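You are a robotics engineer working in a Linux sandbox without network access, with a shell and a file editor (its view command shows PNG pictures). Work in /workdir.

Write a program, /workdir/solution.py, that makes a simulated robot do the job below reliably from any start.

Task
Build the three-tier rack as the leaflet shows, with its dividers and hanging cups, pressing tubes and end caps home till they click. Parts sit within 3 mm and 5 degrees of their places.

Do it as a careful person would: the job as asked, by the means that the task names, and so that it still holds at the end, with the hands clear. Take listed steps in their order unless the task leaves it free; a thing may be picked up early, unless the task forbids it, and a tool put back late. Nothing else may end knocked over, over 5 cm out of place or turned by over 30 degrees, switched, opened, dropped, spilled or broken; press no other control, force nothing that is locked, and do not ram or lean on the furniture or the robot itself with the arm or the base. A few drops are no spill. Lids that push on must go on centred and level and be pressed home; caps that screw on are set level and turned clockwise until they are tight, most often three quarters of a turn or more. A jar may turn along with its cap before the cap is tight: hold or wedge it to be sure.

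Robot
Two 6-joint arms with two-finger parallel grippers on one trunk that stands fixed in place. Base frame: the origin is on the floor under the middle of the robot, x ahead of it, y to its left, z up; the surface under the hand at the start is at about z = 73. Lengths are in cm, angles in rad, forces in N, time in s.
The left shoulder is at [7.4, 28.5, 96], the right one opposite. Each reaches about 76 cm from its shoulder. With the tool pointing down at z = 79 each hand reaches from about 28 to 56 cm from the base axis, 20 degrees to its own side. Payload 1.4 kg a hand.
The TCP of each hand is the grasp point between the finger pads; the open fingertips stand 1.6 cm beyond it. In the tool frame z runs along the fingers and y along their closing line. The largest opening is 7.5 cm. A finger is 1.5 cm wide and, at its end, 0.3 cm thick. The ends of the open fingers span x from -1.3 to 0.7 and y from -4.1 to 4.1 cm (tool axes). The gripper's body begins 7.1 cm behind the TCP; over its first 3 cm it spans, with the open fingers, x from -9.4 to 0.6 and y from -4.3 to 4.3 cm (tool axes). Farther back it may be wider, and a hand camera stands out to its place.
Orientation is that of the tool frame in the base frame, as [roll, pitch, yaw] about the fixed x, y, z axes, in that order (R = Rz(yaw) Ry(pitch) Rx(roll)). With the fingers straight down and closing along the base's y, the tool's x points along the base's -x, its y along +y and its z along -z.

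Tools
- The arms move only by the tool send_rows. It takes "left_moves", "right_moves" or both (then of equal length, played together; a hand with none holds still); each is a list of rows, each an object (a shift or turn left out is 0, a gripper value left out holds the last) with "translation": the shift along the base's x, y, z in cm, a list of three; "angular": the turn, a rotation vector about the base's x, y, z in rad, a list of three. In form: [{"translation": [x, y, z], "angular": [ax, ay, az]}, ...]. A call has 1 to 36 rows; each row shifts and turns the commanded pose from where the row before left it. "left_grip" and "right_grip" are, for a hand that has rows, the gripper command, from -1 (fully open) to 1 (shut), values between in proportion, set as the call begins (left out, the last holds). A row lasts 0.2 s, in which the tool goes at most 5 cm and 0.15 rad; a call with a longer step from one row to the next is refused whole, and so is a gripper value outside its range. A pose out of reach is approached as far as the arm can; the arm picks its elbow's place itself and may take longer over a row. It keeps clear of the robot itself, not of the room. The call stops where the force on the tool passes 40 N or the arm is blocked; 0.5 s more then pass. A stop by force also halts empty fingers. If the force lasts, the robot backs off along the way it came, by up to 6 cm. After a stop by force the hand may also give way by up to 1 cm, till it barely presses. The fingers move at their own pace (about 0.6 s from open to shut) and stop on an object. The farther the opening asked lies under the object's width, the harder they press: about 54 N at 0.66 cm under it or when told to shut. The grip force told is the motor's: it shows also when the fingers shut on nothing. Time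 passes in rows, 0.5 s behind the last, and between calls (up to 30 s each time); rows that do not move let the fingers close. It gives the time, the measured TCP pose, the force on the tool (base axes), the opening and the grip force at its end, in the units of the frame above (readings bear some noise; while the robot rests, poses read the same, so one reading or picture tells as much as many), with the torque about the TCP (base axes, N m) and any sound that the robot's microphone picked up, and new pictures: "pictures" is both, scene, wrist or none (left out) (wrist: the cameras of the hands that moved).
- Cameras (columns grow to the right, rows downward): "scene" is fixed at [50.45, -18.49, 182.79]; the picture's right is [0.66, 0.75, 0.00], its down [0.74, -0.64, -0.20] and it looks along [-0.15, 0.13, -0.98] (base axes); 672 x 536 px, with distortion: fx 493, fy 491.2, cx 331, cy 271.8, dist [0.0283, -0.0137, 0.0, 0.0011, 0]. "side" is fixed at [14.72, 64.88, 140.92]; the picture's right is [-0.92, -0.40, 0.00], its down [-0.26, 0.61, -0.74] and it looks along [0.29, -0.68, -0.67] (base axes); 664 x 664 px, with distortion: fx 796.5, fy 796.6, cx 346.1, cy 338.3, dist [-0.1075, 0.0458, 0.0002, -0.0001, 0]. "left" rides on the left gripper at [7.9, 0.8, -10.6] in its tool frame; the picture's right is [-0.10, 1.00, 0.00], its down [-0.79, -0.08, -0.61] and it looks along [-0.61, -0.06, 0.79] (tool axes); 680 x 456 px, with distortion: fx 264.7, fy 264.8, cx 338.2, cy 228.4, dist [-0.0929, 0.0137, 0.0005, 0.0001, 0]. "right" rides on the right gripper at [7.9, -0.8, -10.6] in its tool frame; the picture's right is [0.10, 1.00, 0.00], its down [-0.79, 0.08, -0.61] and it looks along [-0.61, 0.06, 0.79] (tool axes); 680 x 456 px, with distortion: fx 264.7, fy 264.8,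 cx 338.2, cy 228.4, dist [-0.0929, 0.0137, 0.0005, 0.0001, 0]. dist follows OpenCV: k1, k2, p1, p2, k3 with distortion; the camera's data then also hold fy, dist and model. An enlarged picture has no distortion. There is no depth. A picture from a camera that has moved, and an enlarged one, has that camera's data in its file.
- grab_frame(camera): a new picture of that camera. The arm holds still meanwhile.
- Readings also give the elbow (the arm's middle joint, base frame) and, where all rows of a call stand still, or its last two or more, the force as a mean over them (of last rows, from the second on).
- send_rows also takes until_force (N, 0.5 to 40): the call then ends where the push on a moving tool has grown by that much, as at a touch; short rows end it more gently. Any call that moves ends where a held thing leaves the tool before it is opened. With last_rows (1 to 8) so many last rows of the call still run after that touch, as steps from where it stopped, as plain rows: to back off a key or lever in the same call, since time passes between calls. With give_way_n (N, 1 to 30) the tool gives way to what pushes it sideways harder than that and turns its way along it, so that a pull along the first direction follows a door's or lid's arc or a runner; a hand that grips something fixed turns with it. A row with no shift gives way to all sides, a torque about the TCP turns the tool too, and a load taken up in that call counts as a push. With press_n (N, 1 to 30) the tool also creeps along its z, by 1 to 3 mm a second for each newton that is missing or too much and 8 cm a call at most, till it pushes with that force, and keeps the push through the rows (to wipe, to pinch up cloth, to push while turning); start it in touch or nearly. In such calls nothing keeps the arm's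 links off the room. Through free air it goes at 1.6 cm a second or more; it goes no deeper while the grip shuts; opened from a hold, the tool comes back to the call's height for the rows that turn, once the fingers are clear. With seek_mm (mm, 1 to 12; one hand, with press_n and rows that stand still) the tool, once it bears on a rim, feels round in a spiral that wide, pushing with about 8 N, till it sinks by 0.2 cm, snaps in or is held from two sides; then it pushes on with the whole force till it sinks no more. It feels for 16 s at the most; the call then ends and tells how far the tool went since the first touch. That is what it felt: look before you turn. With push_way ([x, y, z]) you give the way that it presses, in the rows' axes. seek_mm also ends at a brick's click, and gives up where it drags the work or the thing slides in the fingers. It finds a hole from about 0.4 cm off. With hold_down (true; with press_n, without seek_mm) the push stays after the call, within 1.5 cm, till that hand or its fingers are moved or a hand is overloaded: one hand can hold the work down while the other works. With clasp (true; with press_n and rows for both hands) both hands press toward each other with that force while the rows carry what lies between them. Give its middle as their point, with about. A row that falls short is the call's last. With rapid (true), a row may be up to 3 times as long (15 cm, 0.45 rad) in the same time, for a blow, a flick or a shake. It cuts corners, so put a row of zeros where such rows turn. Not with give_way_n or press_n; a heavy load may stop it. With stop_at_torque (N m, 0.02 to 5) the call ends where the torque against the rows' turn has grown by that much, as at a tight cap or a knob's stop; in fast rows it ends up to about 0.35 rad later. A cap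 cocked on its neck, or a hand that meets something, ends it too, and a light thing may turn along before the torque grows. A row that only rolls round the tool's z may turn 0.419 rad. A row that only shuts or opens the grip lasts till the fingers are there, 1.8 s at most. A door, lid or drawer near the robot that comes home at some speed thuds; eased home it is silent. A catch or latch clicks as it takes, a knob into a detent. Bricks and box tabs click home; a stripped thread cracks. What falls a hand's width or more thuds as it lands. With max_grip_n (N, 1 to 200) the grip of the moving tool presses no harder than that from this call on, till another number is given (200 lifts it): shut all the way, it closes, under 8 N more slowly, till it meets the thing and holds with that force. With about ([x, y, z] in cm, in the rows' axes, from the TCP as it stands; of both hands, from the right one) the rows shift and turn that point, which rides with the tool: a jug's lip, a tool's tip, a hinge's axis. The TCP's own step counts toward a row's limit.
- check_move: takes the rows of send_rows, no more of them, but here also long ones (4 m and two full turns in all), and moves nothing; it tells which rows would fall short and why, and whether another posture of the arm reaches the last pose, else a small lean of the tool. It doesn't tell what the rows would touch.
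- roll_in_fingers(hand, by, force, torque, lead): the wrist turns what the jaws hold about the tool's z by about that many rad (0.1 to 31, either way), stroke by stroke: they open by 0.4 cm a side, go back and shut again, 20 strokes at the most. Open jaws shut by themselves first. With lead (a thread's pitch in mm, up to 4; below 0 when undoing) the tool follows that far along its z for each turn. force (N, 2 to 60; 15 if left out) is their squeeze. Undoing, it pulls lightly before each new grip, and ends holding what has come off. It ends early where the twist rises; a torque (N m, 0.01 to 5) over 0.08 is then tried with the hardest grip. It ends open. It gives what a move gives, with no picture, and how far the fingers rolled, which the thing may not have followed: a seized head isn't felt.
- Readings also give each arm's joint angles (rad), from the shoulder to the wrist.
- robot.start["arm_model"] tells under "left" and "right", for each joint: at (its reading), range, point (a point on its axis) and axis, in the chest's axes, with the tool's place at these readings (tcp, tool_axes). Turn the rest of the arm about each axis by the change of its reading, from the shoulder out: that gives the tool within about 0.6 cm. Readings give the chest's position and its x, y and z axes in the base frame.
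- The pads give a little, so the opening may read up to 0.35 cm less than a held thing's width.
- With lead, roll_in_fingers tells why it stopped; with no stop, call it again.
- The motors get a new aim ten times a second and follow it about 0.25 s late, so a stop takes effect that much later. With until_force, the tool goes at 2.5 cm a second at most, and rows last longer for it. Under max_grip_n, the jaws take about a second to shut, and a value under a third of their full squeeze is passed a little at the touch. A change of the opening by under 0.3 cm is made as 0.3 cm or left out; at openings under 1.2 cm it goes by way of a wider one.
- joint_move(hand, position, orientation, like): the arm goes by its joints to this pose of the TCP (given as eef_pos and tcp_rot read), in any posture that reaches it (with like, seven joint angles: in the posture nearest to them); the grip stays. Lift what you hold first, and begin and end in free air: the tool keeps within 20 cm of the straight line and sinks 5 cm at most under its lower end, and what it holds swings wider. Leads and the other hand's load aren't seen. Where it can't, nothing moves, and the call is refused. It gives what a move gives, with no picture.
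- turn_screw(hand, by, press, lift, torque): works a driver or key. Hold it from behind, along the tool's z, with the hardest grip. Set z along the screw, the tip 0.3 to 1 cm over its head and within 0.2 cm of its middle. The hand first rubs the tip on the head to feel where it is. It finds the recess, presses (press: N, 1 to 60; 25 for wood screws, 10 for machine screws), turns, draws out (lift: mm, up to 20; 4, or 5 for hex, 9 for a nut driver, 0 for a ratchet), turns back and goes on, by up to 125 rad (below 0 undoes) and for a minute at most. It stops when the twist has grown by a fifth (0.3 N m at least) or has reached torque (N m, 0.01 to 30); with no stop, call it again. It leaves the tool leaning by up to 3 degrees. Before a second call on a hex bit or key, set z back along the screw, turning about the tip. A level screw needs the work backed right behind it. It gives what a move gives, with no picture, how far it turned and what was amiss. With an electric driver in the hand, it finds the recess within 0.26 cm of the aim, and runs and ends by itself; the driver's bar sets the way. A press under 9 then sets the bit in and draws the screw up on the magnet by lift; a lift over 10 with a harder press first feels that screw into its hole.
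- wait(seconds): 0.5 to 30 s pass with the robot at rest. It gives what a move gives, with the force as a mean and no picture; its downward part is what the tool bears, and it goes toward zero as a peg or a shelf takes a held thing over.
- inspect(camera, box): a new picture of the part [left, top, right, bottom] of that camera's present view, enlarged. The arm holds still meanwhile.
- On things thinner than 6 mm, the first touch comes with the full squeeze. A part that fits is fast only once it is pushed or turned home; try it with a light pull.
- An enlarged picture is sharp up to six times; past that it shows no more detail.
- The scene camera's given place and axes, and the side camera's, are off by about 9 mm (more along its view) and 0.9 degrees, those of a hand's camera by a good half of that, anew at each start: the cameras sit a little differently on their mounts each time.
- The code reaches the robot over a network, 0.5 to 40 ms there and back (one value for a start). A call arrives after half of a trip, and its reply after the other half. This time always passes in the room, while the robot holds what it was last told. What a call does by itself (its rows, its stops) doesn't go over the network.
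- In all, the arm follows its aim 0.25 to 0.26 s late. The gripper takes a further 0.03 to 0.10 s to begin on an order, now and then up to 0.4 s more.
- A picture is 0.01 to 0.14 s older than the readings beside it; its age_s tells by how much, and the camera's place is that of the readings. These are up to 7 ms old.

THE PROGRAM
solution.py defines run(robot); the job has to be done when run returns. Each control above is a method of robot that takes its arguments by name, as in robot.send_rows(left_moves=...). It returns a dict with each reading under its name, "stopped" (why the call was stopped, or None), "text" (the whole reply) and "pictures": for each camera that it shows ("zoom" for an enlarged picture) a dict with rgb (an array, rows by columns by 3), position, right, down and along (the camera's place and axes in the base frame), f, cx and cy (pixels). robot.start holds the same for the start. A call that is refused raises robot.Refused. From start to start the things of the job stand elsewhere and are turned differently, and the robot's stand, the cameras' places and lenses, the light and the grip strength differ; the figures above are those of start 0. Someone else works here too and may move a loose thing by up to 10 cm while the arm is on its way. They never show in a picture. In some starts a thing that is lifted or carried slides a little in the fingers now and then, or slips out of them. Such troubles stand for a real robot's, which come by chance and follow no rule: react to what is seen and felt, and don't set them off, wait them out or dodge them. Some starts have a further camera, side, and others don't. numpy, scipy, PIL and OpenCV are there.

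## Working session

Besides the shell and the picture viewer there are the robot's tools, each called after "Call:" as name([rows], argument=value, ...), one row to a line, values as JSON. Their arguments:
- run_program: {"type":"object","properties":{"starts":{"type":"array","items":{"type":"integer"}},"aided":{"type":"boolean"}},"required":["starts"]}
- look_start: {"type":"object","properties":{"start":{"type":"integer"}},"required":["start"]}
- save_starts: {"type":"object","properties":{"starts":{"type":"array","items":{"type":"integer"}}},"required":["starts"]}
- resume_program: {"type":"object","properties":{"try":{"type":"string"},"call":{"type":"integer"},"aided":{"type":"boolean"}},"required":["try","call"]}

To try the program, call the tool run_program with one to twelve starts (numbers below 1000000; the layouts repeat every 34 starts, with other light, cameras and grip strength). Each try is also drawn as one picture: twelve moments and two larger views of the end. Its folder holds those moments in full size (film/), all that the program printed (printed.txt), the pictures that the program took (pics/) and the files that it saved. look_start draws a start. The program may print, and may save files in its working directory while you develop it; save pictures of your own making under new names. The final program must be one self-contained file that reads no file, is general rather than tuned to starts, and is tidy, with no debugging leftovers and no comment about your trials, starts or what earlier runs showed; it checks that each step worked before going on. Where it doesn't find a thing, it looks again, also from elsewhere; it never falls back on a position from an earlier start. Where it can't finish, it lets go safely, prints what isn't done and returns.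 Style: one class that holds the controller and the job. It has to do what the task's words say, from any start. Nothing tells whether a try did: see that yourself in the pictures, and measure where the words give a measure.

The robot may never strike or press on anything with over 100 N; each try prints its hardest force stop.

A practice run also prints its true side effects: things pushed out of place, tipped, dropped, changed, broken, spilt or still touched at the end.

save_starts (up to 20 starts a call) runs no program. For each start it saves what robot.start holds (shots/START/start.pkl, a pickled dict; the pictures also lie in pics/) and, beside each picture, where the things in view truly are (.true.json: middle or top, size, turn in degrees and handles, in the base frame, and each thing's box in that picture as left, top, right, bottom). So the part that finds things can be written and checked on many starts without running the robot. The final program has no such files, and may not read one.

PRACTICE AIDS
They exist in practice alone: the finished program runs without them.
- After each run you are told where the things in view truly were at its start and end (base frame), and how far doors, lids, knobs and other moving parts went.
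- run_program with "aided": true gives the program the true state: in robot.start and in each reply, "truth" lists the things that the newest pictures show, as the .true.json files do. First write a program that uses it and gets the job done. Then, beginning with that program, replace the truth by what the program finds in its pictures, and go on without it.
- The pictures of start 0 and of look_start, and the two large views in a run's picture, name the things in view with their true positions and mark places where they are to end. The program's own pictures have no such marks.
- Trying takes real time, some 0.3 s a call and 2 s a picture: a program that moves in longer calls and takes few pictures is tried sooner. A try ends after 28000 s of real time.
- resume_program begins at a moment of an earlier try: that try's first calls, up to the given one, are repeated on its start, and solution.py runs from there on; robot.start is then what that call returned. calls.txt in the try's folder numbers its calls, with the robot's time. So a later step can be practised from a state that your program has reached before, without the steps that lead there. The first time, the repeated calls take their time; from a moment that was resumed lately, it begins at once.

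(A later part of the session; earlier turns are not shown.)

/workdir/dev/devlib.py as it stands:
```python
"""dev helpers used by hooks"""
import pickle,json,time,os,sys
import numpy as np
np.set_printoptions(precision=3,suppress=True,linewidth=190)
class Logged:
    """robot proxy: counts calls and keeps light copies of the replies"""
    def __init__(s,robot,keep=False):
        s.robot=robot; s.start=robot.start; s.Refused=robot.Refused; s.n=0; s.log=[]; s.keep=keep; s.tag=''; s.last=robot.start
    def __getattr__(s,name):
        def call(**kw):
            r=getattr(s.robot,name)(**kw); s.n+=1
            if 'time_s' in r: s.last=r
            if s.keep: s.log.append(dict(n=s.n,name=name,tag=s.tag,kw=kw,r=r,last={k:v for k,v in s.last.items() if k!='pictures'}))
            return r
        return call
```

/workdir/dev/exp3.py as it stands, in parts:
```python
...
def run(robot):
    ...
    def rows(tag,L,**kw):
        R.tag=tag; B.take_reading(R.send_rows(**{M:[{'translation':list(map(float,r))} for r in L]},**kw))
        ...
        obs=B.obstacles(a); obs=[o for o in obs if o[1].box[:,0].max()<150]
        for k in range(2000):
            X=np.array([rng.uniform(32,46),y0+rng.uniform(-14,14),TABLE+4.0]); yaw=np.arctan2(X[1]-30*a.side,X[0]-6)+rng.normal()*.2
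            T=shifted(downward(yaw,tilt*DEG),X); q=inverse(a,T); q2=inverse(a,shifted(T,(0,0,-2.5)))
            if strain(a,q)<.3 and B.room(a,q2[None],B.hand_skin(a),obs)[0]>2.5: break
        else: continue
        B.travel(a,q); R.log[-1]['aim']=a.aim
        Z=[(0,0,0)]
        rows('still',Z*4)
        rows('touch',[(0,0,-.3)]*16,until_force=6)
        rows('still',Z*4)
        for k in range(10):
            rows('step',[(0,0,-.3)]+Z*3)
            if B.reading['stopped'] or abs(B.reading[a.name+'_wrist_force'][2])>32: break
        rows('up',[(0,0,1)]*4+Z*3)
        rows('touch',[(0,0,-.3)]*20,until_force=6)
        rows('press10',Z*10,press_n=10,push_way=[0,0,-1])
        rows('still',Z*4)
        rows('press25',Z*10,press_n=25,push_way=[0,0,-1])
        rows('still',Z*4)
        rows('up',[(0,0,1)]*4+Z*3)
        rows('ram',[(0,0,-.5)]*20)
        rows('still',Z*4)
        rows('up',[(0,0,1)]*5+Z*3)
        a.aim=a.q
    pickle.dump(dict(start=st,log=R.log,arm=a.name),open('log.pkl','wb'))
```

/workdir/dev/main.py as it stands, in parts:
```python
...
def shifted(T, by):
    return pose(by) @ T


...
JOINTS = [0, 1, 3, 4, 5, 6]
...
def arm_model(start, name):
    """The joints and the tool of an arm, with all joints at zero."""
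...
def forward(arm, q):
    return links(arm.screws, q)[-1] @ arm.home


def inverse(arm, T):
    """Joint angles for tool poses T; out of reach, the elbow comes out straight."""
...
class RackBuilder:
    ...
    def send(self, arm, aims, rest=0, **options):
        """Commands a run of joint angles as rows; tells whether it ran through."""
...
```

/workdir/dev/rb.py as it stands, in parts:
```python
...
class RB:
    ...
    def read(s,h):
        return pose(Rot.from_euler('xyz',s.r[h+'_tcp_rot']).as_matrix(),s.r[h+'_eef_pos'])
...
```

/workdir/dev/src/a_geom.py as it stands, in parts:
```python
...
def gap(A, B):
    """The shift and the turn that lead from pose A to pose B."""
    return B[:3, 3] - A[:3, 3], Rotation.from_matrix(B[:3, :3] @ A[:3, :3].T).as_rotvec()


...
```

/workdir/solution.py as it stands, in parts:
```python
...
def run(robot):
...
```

```bash
cd /workdir; cat > dev/s1.py <<'E'
from bundle import *
for s in (0,3):
    D=pickle.load(open(f'runs/010_start{s}/log.pkl','rb')); h=D['arm']; arm=arm_model(D['start'],h); P=None
    for e in D['log']:
        r=e['r']
        if 'aim' in e: print('---',h,e['aim']); P=forward(arm,e['aim']); p0=np.array(r[h+'_eef_pos']); q0=np.array(r[h+'_joint angles'])[JOINTS]; t=r['time_s']; continue
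        if P is None or not e['tag'] or h+'_moves' not in e['kw'] or len(e['kw'][h+'_moves'][0])>1: continue
        q=np.array(r[h+'_joint angles'])[JOINTS]
        if s==0 or e['tag']!='step': print('%-7s %4.1f'%(e['tag'],r['time_s']-t),(np.array(r[h+'_eef_pos'])-p0).round(2),np.round(1e3*(q-q0)).astype(int),np.round(r[h+'_wrist_force'],0),np.round(r.get(h+'_mean force',[]),0),(r['stopped'] or '')[:60]); t=r['time_s']
    for tag in ('touch','press25','ram') if s==0 else ():
        e=[e for e in D['log'] if e['tag']==tag][0]; print(e['r']['text'][:330] ,'...', e['r']['text'][-200:])
E
python dev/s1.py
```

```text
--- left [0.782 0.62  1.851 0.497 1.583 0.068]
still    1.3 [ 0.    0.   -0.01] [0 0 0 0 0 0] [0. 0. 1.] [0. 0. 0.] 
touch    2.9 [-0.16  0.08 -2.35] [  2  54  21 -73   0   2] [ 1. -1.  1.] [] stopped in row 12 (left hand): the force on the tool changed
still    1.3 [-0.16  0.08 -2.35] [  2  54  21 -73   0   2] [ 1. -1.  1.] [1. 0. 1.] 
step     1.4 [-0.15  0.09 -2.37] [  2  54  21 -73   0   2] [-1.  1.  2.] [-1.  1.  2.] 
step     1.3 [-0.14  0.11 -2.38] [  0  54  21 -73   0   2] [-0.  0.  4.] [-1.  1.  4.] 
step     1.3 [-0.13  0.12 -2.4 ] [  0  54  21 -73   0   2] [-1.  2.  5.] [-1.  1.  6.] 
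step     1.4 [-0.13  0.1  -2.4 ] [  2  55  21 -75   0   2] [-2.  2.  6.] [-1.  1.  7.] 
step     1.3 [-0.12  0.1  -2.42] [  2  57  19 -72   0   2] [-1.  2.  9.] [-2.  2.  8.] 
step     1.3 [-0.12  0.1  -2.43] [  2  57  19 -73   0   2] [-2.  2. 10.] [-2.  2. 11.] 
step     1.4 [-0.14  0.09 -2.45] [  2  57  19 -73   0   2] [-2.  3. 13.] [-2.  3. 13.] 
step     1.3 [-0.12  0.1  -2.48] [  2  61  16 -68   0   2] [-2.  2. 15.] [-2.  2. 15.] 
step     1.4 [-0.12  0.11 -2.5 ] [  2  62  13 -66   0   2] [-2.  5. 17.] [-4.  4. 17.] 
step     1.3 [-0.15  0.07 -2.52] [  2  62  13 -68   0   2] [-5.  4. 18.] [-4.  4. 18.] 
up       1.9 [-0.25  0.16 -1.56] [  4  36  13 -38   0   2] [1. 0. 0.] [ 1. -0. -1.] 
touch    1.8 [-0.12 -0.03 -2.27] [  4  54  18 -68   0   2] [ 2. -2. -1.] [] stopped in row 6 (left hand): the force on the tool changed 
press10  2.6 [-0.12 -0.01 -2.45] [  4  59  18 -75   0   2] [-2.  3. 11.] [-2.  2.  9.] 
still    1.3 [-0.12 -0.01 -2.45] [  4  59  18 -73   0   2] [-2.  3. 11.] [-3.  3. 11.] 
press25  2.5 [-0.09 -0.01 -2.55] [  2  66   9 -66   0   4] [-7.  5. 24.] [-5.  5. 22.] 
still    1.4 [-0.09 -0.01 -2.55] [  2  66   9 -66   0   4] [-6.  5. 24.] [-5.  5. 24.] 
up       1.9 [-0.04  0.   -2.35] [  2  61   7 -61   0   2] [ 1. -1.  1.] [ 1. -1.  1.] 
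ram      3.4 [-1.02  0.88 -2.41] [  4  78 -19  23   3   5] [-2.  4.  4.] [] stopped in row 15 (left hand): the force on the tool passed 
still    1.4 [-1.02  0.84 -2.4 ] [  6  78 -19  21   1   4] [-1.  3.  4.] [-2.  2.  5.] 
up       2.1 [-0.36  0.2   1.66] [  6 -16 -56 115   1   2] [ 1.  2. -0.] [-0.  1. -1.] 
--- left [ 0.591  0.637  1.991 -0.184  1.577  0.007]
still    1.3 [-0.01  0.01 -0.02] [0 0 0 0 0 0] [-0.  0.  1.] [-0. -0.  0.] 
touch    2.9 [-0.08  0.11 -2.88] [ -2  81  12 -89   0   0] [ 1. -1. -0.] [] stopped in row 12 (left hand): the force on the tool changed
still    1.3 [-0.1   0.11 -2.91] [ -2  81  12 -89   0   0] [0. 0. 1.] [ 0. -0.  0.] 
step     1.4 [-0.1   0.12 -2.93] [ -2  81  14 -92   0   0] [1. 0. 2.] [-1.  1.  3.] 
step     1.3 [-0.08  0.13 -2.96] [ -2  82  14 -92   0   0] [-2.  1.  5.] [-2.  1.  4.] 
step     1.4 [-0.1   0.11 -2.99] [ -2  82  14 -96   0   0] [-3.  1.  6.] [-3.  2.  6.] 
step     1.3 [-0.09  0.12 -3.01] [ -2  84  14 -96   0   0] [-5.  2.  9.] [-5.  3.  9.] 
step     1.3 [-0.08  0.12 -3.02] [ -2  84  14 -97   0   0] [-6.  3. 11.] [-6.  4. 11.] 
step     1.4 [-0.09  0.09 -3.03] [ -2  84  14 -97   0   0] [-7.  4. 12.] [-7.  4. 13.] 
step     1.3 [-0.08  0.11 -3.06] [ -2  86  14 -99  -2   0] [-8.  6. 15.] [-9.  5. 16.] 
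step     1.3 [-0.08  0.09 -3.11] [  -2   86   16 -103    0    0] [-11.   6.  19.] [-12.   7.  19.] 
step     1.4 [-0.09  0.07 -3.13] [   0   88   16 -104    0    0] [-11.   7.  20.] [-12.   8.  21.] 
step     1.3 [-0.1   0.06 -3.15] [   0   88   16 -104    0    0] [-12.   8.  22.] [-13.   9.  22.] 
up       2.0 [-0.34  0.27 -2.39] [ -2  60  16 -61  -2  -1] [-0.  1. -1.] [-0. -0. -1.] 
touch    1.6 [-0.2   0.09 -2.9 ] [  0  79  16 -87  -2   0] [-0.  0.  0.] [] stopped in row 6 (left hand): the force on the tool changed 
press10  2.5 [-0.19  0.15 -3.03] [  0  82  18 -94   0   0] [-7.  4. 12.] [-6.  4. 10.] 
still    1.4 [-0.2   0.15 -3.03] [  0  82  18 -94   0   0] [-7.  5. 12.] [-7.  4. 12.] 
press25  2.5 [-0.22  0.11 -3.16] [  0  86  18 -99   0   0] [-15.  10.  25.] [-15.   9.  24.] 
still    1.4 [-0.22  0.11 -3.16] [  0  86  16 -99   0   0] [-16.  10.  26.] [-15.  10.  26.] 
up       1.9 [-0.34  0.21 -2.88] [  0  74  16 -75  -2   0] [ 0. -0. -2.] [ 2. -1. -2.] 
ram      2.6 [-0.3   0.22 -2.96] [  0  77  16 -82   0   0] [-1. -1.  3.] [] stopped in row 11 (left hand): the force on the tool passed 
still    1.4 [-0.28  0.21 -2.95] [  0  77  16 -82   0   0] [-1.  1.  4.] [-2.  1.  3.] 
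up       2.1 [-0.2   0.14  1.47] [  0 -45  -2  51  -2  -1] [ 1. -1.  0.] [ 0. -0. -2.] 
time_s: 22.1
left_eef_pos: [32.18, 3.83, 75.47]
left_tcp_rot: [-3.136, 0.178, 2.431]
left_wrist_force: [0.6, -1.0, 0.6]
left_torque: [0.0, 0.03, 0.01]
left_width: 0.0
left_gripper_force: 36.4
left_joint angles: [0.78, 0.667, 0.0, 1.876, 0.421, 1.58, 0.07]
left_elbow: [19.01, 17.11, 116.79]
right_eef_pos: [20.04, -59.99, 101.93]
 ... .0], [0.0, 1.0, 0.0], [0.0, 0.0, 1.0]]
stopped in row 12 (left hand): the force on the tool changed by as much as was asked; the commanded pose now lies on the row's line, as far along as the tool got
time_s: 46.9
left_eef_pos: [32.25, 3.74, 75.27]
left_tcp_rot: [-3.138, 0.173, 2.433]
left_wrist_force: [-6.6, 4.8, 24.0]
left_mean force: [-4.98, 4.77, 21.96]
left_torque: [0.07, 0.02, 0.05]
left_width: 0.0
left_gripper_force: 37.5
left_joint angles: [0.78, 0.679, 0.0, 1.864, 0.428, 1.58, 0.072]
left_elbow: [19.18, 16.91, 116.49 ... _elbow: [7.69, -33.7, 122.3]
left joints allow a turn about the tool's z of: [2.094, -2.094]
chest position: [-0.04, -0.01, 96.0]
chest axes: [[1.0, 0.0, 0.0003], [0.0, 1.0, 0.0], [-0.0003, 0.0, 1.0]]
time_s: 53.6
left_eef_pos: [31.32, 4.63, 75.41]
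left_tcp_rot: [3.138, 0.098, 2.431]
left_wrist_force: [-2.2, 3.5, 4.0]
left_torque: [0.02, 0.04, 0.0]
left_width: 0.0
left_gripper_force: 0.1
left_joint angles: [0.782, 0.691, 0.0, 1.836, 0.517, 1.583, 0.073]
left_elbow: [19.41, 16.7, 116.29]
right_eef_pos: [20.03, -60.01, 101.92]
 ... ]]
stops so far: 1, the hardest at 43 N
stopped in row 15 (left hand): the force on the tool passed its limit at 43 N (the readings are from after the stop); the commanded pose is now the measured one
--- right [ 0.872  0.78   1.561  0.628  1.557 -0.08 ]
still    1.4 [ 0.    0.   -0.01] [0 0 0 0 0 0] [ 0. -1.  0.] [ 0. -0.  1.] 
touch    2.9 [ 0.03 -0.05 -2.34] [ -2  47  17 -65   0   0] [-3. -3.  2.] [] stopped in row 12 (right hand): the force on the tool change
still    1.3 [-0.01  0.   -2.32] [  0  47  17 -65   0   0] [1. 0. 0.] [-0. -1.  1.] 
up      15.1 [-0.24 -0.25 -1.73] [  2  37  10 -32   0   0] [ 0. -0. -0.] [-0. -1. -1.] 
touch    2.0 [ 0.03  0.02 -2.29] [  2  47  15 -65   1   0] [1. 1. 0.] [] stopped in row 7 (right hand): the force on the tool changed
press10  2.5 [ 0.03 -0.02 -2.44] [  0  51  17 -68   1   0] [-3. -3. 10.] [-0. -0.  8.] 
still    1.3 [-0.01  0.02 -2.42] [  2  49  17 -68   1   0] [-1. -1.  9.] [-1. -1. 10.] 
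press25  2.5 [-0.05  0.07 -2.61] [  2  65  -2 -51   1   2] [-4. -5. 24.] [-4. -5. 20.] 
still    1.4 [-0.03  0.05 -2.61] [  2  63  -2 -51   1   2] [-4. -5. 24.] [-4. -5. 23.] 
up       1.9 [-0.24 -0.27 -2.37] [  0  58   0 -32   1   0] [2. 2. 7.] [1. 2. 6.] 
ram      3.8 [-0.98 -1.25 -2.45] [ -2  82 -39  57   0   0] [2. 1. 4.] [] stopped in row 17 (right hand): the force on the tool passed
still    1.3 [-0.99 -1.22 -2.45] [  0  82 -39  57   1   0] [-1. -1.  4.] [-1. -1.  5.] 
up       2.1 [-0.4  -0.63  1.41] [ -2   7 -77 138   1  -1] [ 1.  0. -1.] [-0. -1. -1.] 
--- right [ 0.937  0.604  2.051 -0.21   1.625  0.064]
still    1.3 [-0.01 -0.01  0.  ] [0 0 0 0 0 0] [-0.  1.  0.] [0. 0. 1.] 
touch    2.8 [-0.06 -0.11 -2.35] [ -2  68  13 -79   0   0] [0. 1. 0.] [] stopped in row 11 (right hand): the force on the tool change
still    1.3 [-0.06 -0.08 -2.34] [  0  68  13 -79   0   0] [-0.  0.  1.] [0. 0. 0.] 
up      15.1 [-0.23 -0.39 -1.91] [ -2  49  14 -47   0   0] [ 0.  1. -1.] [ 1.  1. -2.] 
touch    1.8 [-0.03 -0.13 -2.36] [ -2  66  14 -80   0   0] [ 0. -1.  0.] [] stopped in row 6 (right hand): the force on the tool changed
press10  2.5 [-0.06 -0.12 -2.49] [ -2  70  14 -85   1   0] [-6. -7. 13.] [-4. -5. 11.] 
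still    1.3 [-0.06 -0.12 -2.49] [ -2  70  14 -85   1   0] [-5. -6. 12.] [-5. -6. 12.] 
press25  2.5 [-0.08 -0.13 -2.6 ] [  0  75  14 -89   1   2] [-10. -14.  26.] [-10. -13.  25.] 
still    1.3 [-0.08 -0.13 -2.6 ] [  0  75  14 -89   1   2] [-11. -14.  26.] [-11. -14.  26.] 
up       1.9 [-0.16 -0.28 -1.98] [ -2  51  16 -59   1   0] [ 0. -0. -1.] [ 1.  1. -2.] 
ram      2.7 [-0.13 -0.27 -2.41] [ -2  64  19 -79   1   0] [-0. -1.  2.] [] stopped in row 11 (right hand): the force on the tool passed
still    1.3 [-0.13 -0.25 -2.4 ] [ -2  64  19 -80   1   0] [-1. -2.  4.] [-1. -1.  3.] 
up       2.2 [-0.07 -0.2   2.04] [ -2 -63   0  61   1   0] [ 1. -0.  0.] [ 0.  0. -1.] 
```

```bash
cd /workdir; cat > dev/s2.py <<'E'
from bundle import *
def jac(arm,q):
    T=forward(arm,q); return np.array([np.r_[gap(T,forward(arm,q+1e-6*e))] for e in np.eye(6)]).T/1e-6
X=[];Y=[]
for s in (0,3):
    D=pickle.load(open(f'runs/010_start{s}/log.pkl','rb')); h=D['arm']; arm=arm_model(D['start'],h); P=None
    for e in D['log']:
        r=e['r']
        if 'aim' in e: P=forward(arm,e['aim']); first=True; x=[];y=[]; continue
        if P is None: continue
        q=np.array(r[h+'_joint angles'])[JOINTS]
        if e['tag']=='touch' and first: P[2,3]=forward(arm,q)[2,3]
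        if e['tag']=='step':
            P[2,3]-=.3; W=np.r_[np.array(r[h+'_mean force'])/100,r[h+'_torque']]; x.append(inverse(arm,P)-q); y.append(-jac(arm,q).T@W)
        if e['tag']=='up' and first:
            first=False; P=None; x=np.array(x);y=np.array(y); print(x[-1],y[-1],[np.polyfit(x[:,j],y[:,j],1).round(2).tolist() for j in (1,2,3)])
E
python dev/s2.py
```

```text
[ 0.002  0.076  0.01  -0.088  0.003 -0.002] [ 0.016  5.025  0.766 -1.591  0.024 -0.034] [[72.81, -0.35], [45.83, 0.58], [14.86, -0.11]]
[-0.004  0.081 -0.003 -0.066 -0.003 -0.003] [-0.075  6.574 -0.346 -0.721  0.034  0.009] [[78.36, 0.52], [85.23, -0.15], [11.59, 0.05]]
[-0.001  0.068  0.003 -0.069 -0.003 -0.001] [-0.018  4.176  0.581 -1.444 -0.042 -0.016] [[60.72, 0.19], [46.95, 0.57], [19.47, -0.0]]
[-0.004  0.085 -0.002 -0.071 -0.003 -0.006] [-0.051  7.226 -0.207 -0.695 -0.101  0.023] [[80.22, 0.36], [82.7, -0.02], [9.37, 0.02]]
```

```bash
cd /workdir; python - <<'E'
t=open('/workdir/dev/exp3.py').read()
a=t.index("        rows('still',Z*4)\n        rows('touch'"); b=t.index("        a.aim=a.q\n")
t=t[:a]+'''        P0=forward(a,a.aim)
        rows('touch',[(0,0,-.3)]*16,until_force=6); P0[2,3]=B.reading[a.name+'_eef_pos'][2]; a.aim=inverse(a,P0); q0=a.aim
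        K=np.array([80,80,80,10,10,10.]); J=np.array([np.r_[gap(P0,forward(a,q0+1e-6*e))] for e in np.eye(6)]).T/1e-6
        def go(tag,q):
            R.tag=tag; B.send(a,np.linspace(a.aim,q,5)[1:],rest=4); R.log[-1]['cmd']=q
        for F in (5,10,15,20,25,18):
            q1=q0-J[2]*F/100/K; go('ff%d'%F,q1)
        for j in range(6):
            for sg in (1,-1,1,-1):
                go('j%d'%j,q1+sg*np.eye(6)[j]*(.015,.015,.012,.05,.05,.03)[j])
        go('ff0',q0); go('up',inverse(a,shifted(P0,(0,0,3))))
'''+t[b:]
open('/workdir/dev/exp4.py','w').write(t)
E
cat dev/main.py dev/exp4.py > solution.py; python dev/fake.py 0
```

```text
Traceback (most recent call last):
  File "/workdir/dev/fake.py", line 30, in <module>
    n=int(sys.argv[1]); os.makedirs(f'/tmp/fake_start{n}',exist_ok=True); os.chdir(f'/tmp/fake_start{n}'); t=time.time(); F=Fake(n); S.run(F); print('cpu',time.time()-t,'sim',F.t)
                                                                                                                                     ~~~~~^^^
  File "/workdir/solution.py", line 858, in run
    q1=q0-J[2]*F/100/K; go('ff%d'%F,q1)
                        ~~^^^^^^^^^^^^^
  File "/workdir/solution.py", line 856, in go
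    R.tag=tag; B.send(a,np.linspace(a.aim,q,5)[1:],rest=4); R.log[-1]['cmd']=q
               ~~~~~~^^^^^^^^^^^^^^^^^^^^^^^^^^^^^^^^^^^^^
  File "/workdir/solution.py", line 789, in send
    self.take_reading(self.robot.send_rows(**{arm.name + "_moves": rows[k:k + 36]}, **options))
                      ~~~~~~~~~~~~~~~~~~~~^^^^^^^^^^^^^^^^^^^^^^^^^^^^^^^^^^^^^^^^^^^^^^^^^^^^
  File "/workdir/dev/devlib.py", line 11, in call
    r=getattr(s.robot,name)(**kw); s.n+=1
  File "/workdir/dev/fake.py", line 18, in send_rows
    d=np.array(r['translation']); w=np.array(r.get('angular',[0,0,0]),float); assert np.linalg.norm(d)<=5 and np.linalg.norm(w)<=.15,(d,w)
                                                                                     ^^^^^^^^^^^^^^^^^^^^^^^^^^^^^^^^^^^^^^^^^^^^^^^
AssertionError: (array([ 0.231,  0.121, -2.234]), array([0.078, 0.141, 0.075]))
```

Call:
run_program(starts=[0,3])

```text
start 0: the program crashed; ended at 31 s after 11 calls; force stops 0; side effects: none; picture: runs/011_start0/film.png
truly, at the start (base frame, cm): cream rack tray middle [40.4, -12.4, 75.4], turned -42.0 degrees; green rack tray middle [24.6, 18.8, 75.4], turned 71.0 degrees; pink rack tray middle [27.0, -38.8, 75.4], turned 88.0 degrees; yellow tray divider middle [40.5, 29.9, 76.2], turned -90.0 degrees; yellow tray divider middle [40.5, 25.3, 76.2], turned -90.0 degrees; yellow tray divider middle [40.5, 20.7, 76.2], turned -90.0 degrees; yellow tray divider middle [40.5, 16.1, 76.2], turned -90.0 degrees; purple hanging cup middle [23.9, -1.9, 76.0], turned -170.0 degrees; purple hanging cup middle [18.7, -14.0, 76.0], turned -1.0 degrees; long white tube middle [51.0, 29.9, 80.2], turned -90.0 degrees; long white tube middle [51.0, 25.3, 80.2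], turned -90.0 degrees; long white tube middle [51.0, 20.7, 80.2], turned -90.0 degrees; long white tube middle [51.0, 16.1, 80.2], turned -90.0 degrees; short blue tube middle [51.0, -28.1, 79.0], turned -90.0 degrees; short blue tube middle [51.0, -32.7, 79.0], turned -90.0 degrees; short blue tube middle [51.0, -37.3, 79.0], turned -90.0 degrees
truly, at the end (base frame, cm): cream rack tray middle [42.1, -16.3, 75.4], turned -45.0 degrees; green rack tray middle [24.6, 18.8, 75.4], turned 71.0 degrees; pink rack tray middle [27.0, -38.8, 75.4], turned 88.0 degrees; yellow tray divider middle [40.5, 29.9, 76.2], turned -90.0 degrees; yellow tray divider middle [40.5, 25.3, 76.2], turned -90.0 degrees; yellow tray divider middle [40.5, 20.7, 76.2], turned -90.0 degrees; yellow tray divider middle [40.5, 16.1, 76.2], turned -90.0 degrees; purple hanging cup middle [23.9, -1.9, 76.0], turned -170.0 degrees; purple hanging cup middle [18.7, -14.0, 76.0], turned -1.0 degrees; long white tube middle [51.0, 29.9, 80.2], turned -90.0 degrees; long white tube middle [51.0, 25.3, 80.2], turned -90.0 degrees; long white tube middle [51.0, 20.7, 80.2], turned -90.0 degrees; long white tube middle [51.0, 16.1, 80.2], turned -90.0 degrees; short blue tube middle [51.0, -28.1, 79.0], turned -90.0 degrees; short blue tube middle [51.0, -32.7, 79.0], turned -90.0 degrees; short blue tube middle [51.0, -37.3, 79.0], turned -90.0 degrees
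Traceback (most recent call last):
  File "solution.py", line 858, in run
    q1=q0-J[2]*F/100/K; go('ff%d'%F,q1)
                        ~~^^^^^^^^^^^^^
  File "solution.py", line 856, in go
    R.tag=tag; B.send(a,np.linspace(a.aim,q,5)[1:],rest=4); R.log[-1]['cmd']=q
               ~~~~~~^^^^^^^^^^^^^^^^^^^^^^^^^^^^^^^^^^^^^
  File "solution.py", line 789, in send
    self.take_reading(self.robot.send_rows(**{arm.name + "_moves": rows[k:k + 36]}, **options))
                      ~~~~~~~~~~~~~~~~~~~~^^^^^^^^^^^^^^^^^^^^^^^^^^^^^^^^^^^^^^^^^^^^^^^^^^^^
  File "/workdir/dev/devlib.py", line 11, in call
    r=getattr(s.robot,name)(**kw); s.n+=1
Refused: row 1 steps farther than a row can; nothing moved

start 3: the program crashed; ended at 83 s after 36 calls; force stops 0; side effects: rack mat is still touched; picture: runs/011_start3/film.png
truly, at the start (base frame, cm): cream rack tray middle [46.3, 12.9, 75.4], turned 123.0 degrees; green rack tray middle [36.5, 37.3, 75.4], turned -89.0 degrees; pink rack tray middle [37.1, -20.7, 75.4], turned -89.0 degrees; yellow tray divider middle [50.5, 44.4, 76.2], turned -89.0 degrees; yellow tray divider middle [50.5, 39.8, 76.2], turned -89.0 degrees; yellow tray divider middle [50.5, 35.2, 76.2], turned -89.0 degrees; yellow tray divider middle [50.6, 30.6, 76.2], turned -89.0 degrees; purple hanging cup middle [31.0, 17.8, 76.0], turned 77.0 degrees; purple hanging cup middle [33.2, -5.9, 76.0], turned 93.0 degrees; long white tube middle [60.9, 44.5, 80.2], turned -89.0 degrees; long white tube middle [61.0, 39.9, 80.2], turned -89.0 degrees; long white tube middle [61.0, 35.3, 80.2], turned -89.0 degrees; long white tube middle [61.1, 30.7, 80.2], turned -89.0 degrees; short blue tube middle [61.5, -13.5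, 79.0], turned -89.0 degrees; short blue tube middle [61.6, -18.1, 79.0], turned -89.0 degrees; short blue tube middle [61.6, -22.7, 79.0], turned -89.0 degrees
truly, at the end (base frame, cm): cream rack tray middle [46.2, 12.8, 75.4], turned 123.0 degrees; green rack tray middle [36.5, 37.2, 75.4], turned -89.0 degrees; pink rack tray middle [37.1, -20.8, 75.4], turned -89.0 degrees; yellow tray divider middle [50.4, 44.2, 76.2], turned -89.0 degrees; yellow tray divider middle [50.4, 39.6, 76.2], turned -89.0 degrees; yellow tray divider middle [50.5, 35.0, 76.2], turned -89.0 degrees; yellow tray divider middle [50.5, 30.4, 76.2], turned -89.0 degrees; purple hanging cup middle [30.9, 17.7, 76.0], turned 77.0 degrees; purple hanging cup middle [33.2, -6.1, 76.0], turned 93.0 degrees; long white tube middle [60.9, 44.3, 80.2], turned -89.0 degrees; long white tube middle [60.9, 39.7, 80.2], turned -89.0 degrees; long white tube middle [61.0, 35.1, 80.2], turned -89.0 degrees; long white tube middle [61.0, 30.5, 80.2], turned -89.0 degrees; short blue tube middle [61.5, -13.7, 79.0], turned -89.0 degrees; short blue tube middle [61.6, -18.3, 79.0], turned -89.0 degrees; short blue tube middle [61.6, -22.9, 79.0], turned -89.0 degrees
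Traceback (most recent call last):
  File "solution.py", line 862, in run
    go('ff0',q0); go('up',inverse(a,shifted(P0,(0,0,3))))
    ~~^^^^^^^^^^
  File "solution.py", line 856, in go
    R.tag=tag; B.send(a,np.linspace(a.aim,q,5)[1:],rest=4); R.log[-1]['cmd']=q
               ~~~~~~^^^^^^^^^^^^^^^^^^^^^^^^^^^^^^^^^^^^^
  File "solution.py", line 789, in send
    self.take_reading(self.robot.send_rows(**{arm.name + "_moves": rows[k:k + 36]}, **options))
                      ~~~~~~~~~~~~~~~~~~~~^^^^^^^^^^^^^^^^^^^^^^^^^^^^^^^^^^^^^^^^^^^^^^^^^^^^
  File "/workdir/dev/devlib.py", line 11, in call
    r=getattr(s.robot,name)(**kw); s.n+=1
Refused: row 2 steps farther than a row can; nothing moved
```

```bash
cd /workdir
sed -i 's/gap(P0,forward(a,q0+1e-6\*e))/gap(forward(a,q0),forward(a,q0+1e-6*e))/; s/np.linspace(a.aim,q,5)/np.linspace(a.aim,q,7)/' dev/exp4.py; cat dev/main.py dev/exp4.py > solution.py; python dev/fake.py 0; python dev/fake.py 3
```

```text
cpu 0.23336100578308105 sim 187.3
cpu 0.23356342315673828 sim 185.5
```

Call:
run_program(starts=[34,3])

```text
start 34: the program ran to its end; ended at 192 s after 71 calls; force stops 0; side effects: none; picture: runs/012_start34/film.png
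truly, at the start (base frame, cm): cream rack tray middle [40.4, -12.4, 75.4], turned -42.0 degrees; green rack tray middle [24.6, 18.8, 75.4], turned 71.0 degrees; pink rack tray middle [27.0, -38.8, 75.4], turned 88.0 degrees; yellow tray divider middle [40.5, 29.9, 76.2], turned -90.0 degrees; yellow tray divider middle [40.5, 25.3, 76.2], turned -90.0 degrees; yellow tray divider middle [40.5, 20.7, 76.2], turned -90.0 degrees; yellow tray divider middle [40.5, 16.1, 76.2], turned -90.0 degrees; purple hanging cup middle [23.9, -1.9, 76.0], turned -170.0 degrees; purple hanging cup middle [18.7, -14.0, 76.0], turned -1.0 degrees; long white tube middle [51.0, 29.9, 80.2], turned -90.0 degrees; long white tube middle [51.0, 25.3, 80.2], turned -90.0 degrees; long white tube middle [51.0, 20.7, 80.2], turned -90.0 degrees; long white tube middle [51.0, 16.1, 80.2], turned -90.0 degrees; short blue tube middle [51.0, -28.1, 79.0], turned -90.0 degrees; short blue tube middle [51.0, -32.7, 79.0], turned -90.0 degrees; short blue tube middle [51.0, -37.3, 79.0], turned -90.0 degrees
truly, at the end (base frame, cm): cream rack tray middle [40.4, -12.4, 75.4], turned -42.0 degrees; green rack tray middle [24.6, 18.8, 75.4], turned 71.0 degrees; pink rack tray middle [27.0, -38.8, 75.4], turned 88.0 degrees; yellow tray divider middle [40.5, 29.9, 76.2], turned -90.0 degrees; yellow tray divider middle [40.5, 25.3, 76.2], turned -90.0 degrees; yellow tray divider middle [40.5, 20.7, 76.2], turned -90.0 degrees; yellow tray divider middle [40.5, 16.1, 76.2], turned -90.0 degrees; purple hanging cup middle [23.9, -1.9, 76.0], turned -170.0 degrees; purple hanging cup middle [18.7, -14.0, 76.0], turned -1.0 degrees; long white tube middle [51.0, 29.9, 80.2], turned -90.0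 degrees; long white tube middle [51.0, 25.3, 80.2], turned -90.0 degrees; long white tube middle [51.0, 20.7, 80.2], turned -90.0 degrees; long white tube middle [51.0, 16.1, 80.2], turned -90.0 degrees; short blue tube middle [51.0, -28.1, 79.0], turned -90.0 degrees; short blue tube middle [51.0, -32.7, 79.0], turned -90.0 degrees; short blue tube middle [51.0, -37.3, 79.0], turned -90.0 degrees

start 3: the program ran to its end; ended at 187 s after 71 calls; force stops 0; side effects: none; picture: runs/012_start3/film.png
truly, at the start (base frame, cm): cream rack tray middle [46.3, 12.9, 75.4], turned 123.0 degrees; green rack tray middle [36.5, 37.3, 75.4], turned -89.0 degrees; pink rack tray middle [37.1, -20.7, 75.4], turned -89.0 degrees; yellow tray divider middle [50.5, 44.4, 76.2], turned -89.0 degrees; yellow tray divider middle [50.5, 39.8, 76.2], turned -89.0 degrees; yellow tray divider middle [50.5, 35.2, 76.2], turned -89.0 degrees; yellow tray divider middle [50.6, 30.6, 76.2], turned -89.0 degrees; purple hanging cup middle [31.0, 17.8, 76.0], turned 77.0 degrees; purple hanging cup middle [33.2, -5.9, 76.0], turned 93.0 degrees; long white tube middle [60.9, 44.5, 80.2], turned -89.0 degrees; long white tube middle [61.0, 39.9, 80.2], turned -89.0 degrees; long white tube middle [61.0, 35.3, 80.2], turned -89.0 degrees; long white tube middle [61.1, 30.7, 80.2], turned -89.0 degrees; short blue tube middle [61.5, -13.5, 79.0], turned -89.0 degrees; short blue tube middle [61.6, -18.1, 79.0], turned -89.0 degrees; short blue tube middle [61.6, -22.7, 79.0], turned -89.0 degrees
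truly, at the end (base frame, cm): cream rack tray middle [46.3, 12.9, 75.4], turned 123.0 degrees; green rack tray middle [36.5, 37.3, 75.4], turned -89.0 degrees; pink rack tray middle [37.1, -20.7, 75.4], turned -89.0 degrees; yellow tray divider middle [50.4, 44.4, 76.2], turned -89.0 degrees; yellow tray divider middle [50.5, 39.8, 76.2], turned -89.0 degrees; yellow tray divider middle [50.5, 35.2, 76.2], turned -89.0 degrees; yellow tray divider middle [50.6, 30.6, 76.2], turned -89.0 degrees; purple hanging cup middle [31.0, 17.8, 76.0], turned 77.0 degrees; purple hanging cup middle [33.2, -5.9, 76.0], turned 93.0 degrees; long white tube middle [60.9, 44.5, 80.2], turned -89.0 degrees; long white tube middle [61.0, 39.9, 80.2], turned -89.0 degrees; long white tube middle [61.0, 35.3, 80.2], turned -89.0 degrees; long white tube middle [61.1, 30.7, 80.2], turned -89.0 degrees; short blue tube middle [61.5, -13.5, 79.0], turned -89.0 degrees; short blue tube middle [61.6, -18.1, 79.0], turned -89.0 degrees; short blue tube middle [61.6, -22.7, 79.0], turned -89.0 degrees
```

```bash
cd /workdir; cat > dev/s3.py <<'E'
from bundle import *
def jac(arm,q):
    T=forward(arm,q); return np.array([np.r_[gap(T,forward(arm,q+1e-6*e))] for e in np.eye(6)]).T/1e-6
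for s in (34,3):
    D=pickle.load(open(f'runs/012_start{s}/log.pkl','rb')); h=D['arm']; arm=arm_model(D['start'],h); rec={}
    def out():
        for j in range(6):
            x,y=np.array(rec['j%d'%j]).transpose(1,0,2); sg=np.array([1,-1,1,-1]); print('j',j,'dq',(sg@x/4*1e3).round(0),'tau',(sg@y/4).round(2),'K',round((sg@y)[j]/(sg@x)[j],1))
    for e in D['log']:
        r=e['r']
        if 'aim' in e: print('---',e['aim'],jac(arm,e['aim'])[2]); rec={}; p0=None
        if 'cmd' not in e: continue
        q=np.array(r[h+'_joint angles'])[JOINTS]; W=np.r_[np.array(r[h+'_mean force'])/100,r[h+'_torque']]
        rec.setdefault(e['tag'],[]).append((e['cmd']-q,-jac(arm,q).T@W)); p=np.array(r[h+'_eef_pos']); p0=p if p0 is None else p0
        if e['tag'] in('ff5','ff15','ff25'): print(e['tag'],p-p0,(1e3*(e['cmd']-q)).round(0),r[h+'_mean force'],r[h+'_torque'],rec[e['tag']][-1][1])
        if e['tag']=='up': out()
E
python dev/s3.py
```

```text
--- [0.783 0.619 1.852 0.497 1.583 0.069] [  0.    -35.1   -19.777   0.149  -0.096  -0.   ]
ff5 [0. 0. 0.] [-1. 22.  9.  7.  0.  1.] [-0.01, 0.53, 4.77] [-0.04, 0.03, -0.01] [ 0.126  1.606  0.744 -0.088 -0.006  0.018]
ff15 [-0.02  0.08 -0.1 ] [-1. 61. 34.  1. -1.  3.] [0.19, -0.36, 14.07] [0.01, 0.02, 0.02] [-0.025  4.989  2.747  0.044  0.031 -0.025]
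ff25 [-0.17  0.22 -0.26] [ -1. 105.  50.   4.   0.   3.] [0.63, -0.88, 23.46] [0.04, 0.02, 0.01] [-0.055  8.355  4.703  0.152  0.026 -0.015]
j 0 dq [  5.   1.  -1.   1. -11.   1.] tau [ 0.39 -0.15 -0.06  0.01 -0.18  0.04] K 77.3
j 1 dq [ 1. 12.  4. -5.  2.  0.] tau [-0.08  0.99  0.51 -0.03  0.03 -0.  ] K 82.5
j 2 dq [ 1.  4.  3. 10.  0.  1.] tau [ 0.01  0.24  0.17  0.05 -0.01  0.  ] K 53.1
j 3 dq [-1. -3.  4. 42. -2.  0.] tau [ 0.05 -0.13  0.59  0.55 -0.02  0.01] K 13.1
j 4 dq [-4.  1. -1.  2. 33. -3.] tau [-0.43  0.06  0.12  0.07  0.24 -0.05] K 7.2
j 5 dq [ 1.  0. -0. -1. -3. 10.] tau [ 0.06 -0.01 -0.02 -0.   -0.05  0.05] K 4.6
--- [ 0.591  0.636  1.992 -0.185  1.577  0.008] [  0.    -45.04  -29.345 -12.085   0.058  -0.001]
ff5 [0. 0. 0.] [-2. 24. 15. 70.  6. -1.] [0.12, 0.01, 5.22] [-0.01, -0.04, 0.02] [ 0.055  2.411  1.534  0.693 -0.035 -0.004]
ff15 [-0.29  0.16 -0.3 ] [ -2.  78.  46. 186.   9.  -1.] [-0.08, -0.25, 14.42] [-0.06, -0.03, -0.03] [-0.148  6.525  4.057  1.791  0.097 -0.014]
ff25 [ 0.24 -0.23  0.14] [ -4. 134. 102. 298.   5.  -4.] [-1.85, 0.86, 27.28] [0.0, -0.02, 0.03] [-0.125 11.987  6.888  2.907  0.036 -0.038]
j 0 dq [  7.   0.   1.  -2. -10.   1.] tau [ 0.49  0.09  0.09  0.02 -0.18  0.03] K 73.0
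j 1 dq [ 0. 11. -1. -1.  2.  0.] tau [ 0.02  0.8   0.1  -0.02 -0.01  0.01] K 76.6
j 2 dq [0. 1. 4. 9. 1. 0.] tau [-0.04  0.08  0.13  0.09  0.02  0.  ] K 36.5
j 3 dq [ 0.  2. 13. 51.  1. -3.] tau [-0.05  0.35  0.43  0.22  0.02 -0.01] K 4.2
j 4 dq [-7.  1. -1.  1. 28. -3.] tau [-0.48  0.14  0.04  0.01  0.15 -0.04] K 5.4
j 5 dq [ 2.  1. -3.  1.  0.  8.] tau [ 0.12  0.11  0.11  0.05 -0.02 -0.01] K -0.7
--- [ 0.872  0.78   1.561  0.628  1.557 -0.08 ] [  0.    -40.172 -21.619   0.164   0.119  -0.001]
ff5 [0. 0. 0.] [ 1. 22.  9.  6. -3. -1.] [0.23, 0.3, 5.12] [-0.01, 0.03, -0.01] [ 0.002  2.105  1.181  0.056  0.01  -0.012]
ff15 [-0.07 -0.08 -0.11] [-1. 70. 34.  6. -4. -1.] [0.32, 0.86, 14.51] [-0.09, 0.07, 0.02] [-0.151  5.882  3.221  0.069  0.028  0.01 ]
ff25 [-0.3  -0.23 -0.32] [ -1. 117.  56.   3.  -5.  -1.] [1.11, 1.48, 23.39] [-0.14, 0.08, 0.0] [-0.045  9.542  5.32   0.195 -0.047  0.006]
j 0 dq [ 8.  1. -1.  1. -7. -1.] tau [ 0.52 -0.02 -0.02 -0.01 -0.19  0.06] K 63.0
j 1 dq [ 1. 13.  3. -3.  1.  0.] tau [-0.02  0.92  0.47 -0.04 -0.01  0.01] K 69.7
j 2 dq [ 1.  6.  1. 12. -1. -0.] tau [-0.02  0.41  0.38  0.16  0.    0.01] K 762.4
j 3 dq [-1. -3.  6. 41.  1.  1.] tau [ 0.02 -0.23  0.39  0.44 -0.01  0.02] K 10.8
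j 4 dq [-5. -1.  2. -3. 28. -5.] tau [-0.48 -0.19 -0.2  -0.08  0.22 -0.05] K 7.8
j 5 dq [ 1.  1.  0.  1. -0. 11.] tau [ 0.11 -0.07 -0.07 -0.02 -0.06  0.06] K 5.7
--- [ 0.937  0.604  2.051 -0.21   1.625  0.064] [  0.    -43.792 -28.796 -12.038   0.473  -0.002]
ff5 [0. 0. 0.] [ 0. 22. 16. 73. -6. -2.] [0.17, 0.5, 5.13] [0.02, 0.01, -0.05] [-0.026  2.364  1.633  0.74  -0.015 -0.06 ]
ff15 [-0.25 -0.2  -0.27] [  0.  73.  51. 182.  -7.  -4.] [-0.06, 0.44, 13.99] [0.02, -0.04, -0.02] [-0.123  6.204  3.983  1.766 -0.042 -0.02 ]
ff25 [0.24 0.41 0.33] [  0. 133.  78. 349. -12.  -4.] [0.35, 0.79, 22.07] [0.01, -0.04, 0.03] [-0.121  9.998  6.589  3.032 -0.065  0.022]
j 0 dq [ 7.  0. -1.  2. -9.  1.] tau [ 0.56 -0.02  0.04  0.04 -0.21  0.03] K 76.9
j 1 dq [ 0. 14.  2. -2.  2. -1.] tau [-0.02  1.11  0.17 -0.02 -0.01  0.02] K 79.2
j 2 dq [-1.  2.  1. 15.  0.  0.] tau [-0.01  0.26  0.34  0.2   0.    0.01] K 335.3
j 3 dq [ 1.  2. 12. 47. -3. -1.] tau [-0.03  0.02  0.6   0.34  0.01 -0.01] K 7.1
j 4 dq [-5.  0. -2.  3. 27. -2.] tau [-0.46 -0.05  0.02  0.03  0.18 -0.02] K 6.6
j 5 dq [ 1.  0.  0. -1.  0. 13.] tau [ 0.13  0.08 -0.07 -0.03 -0.04  0.03] K 2.4
```

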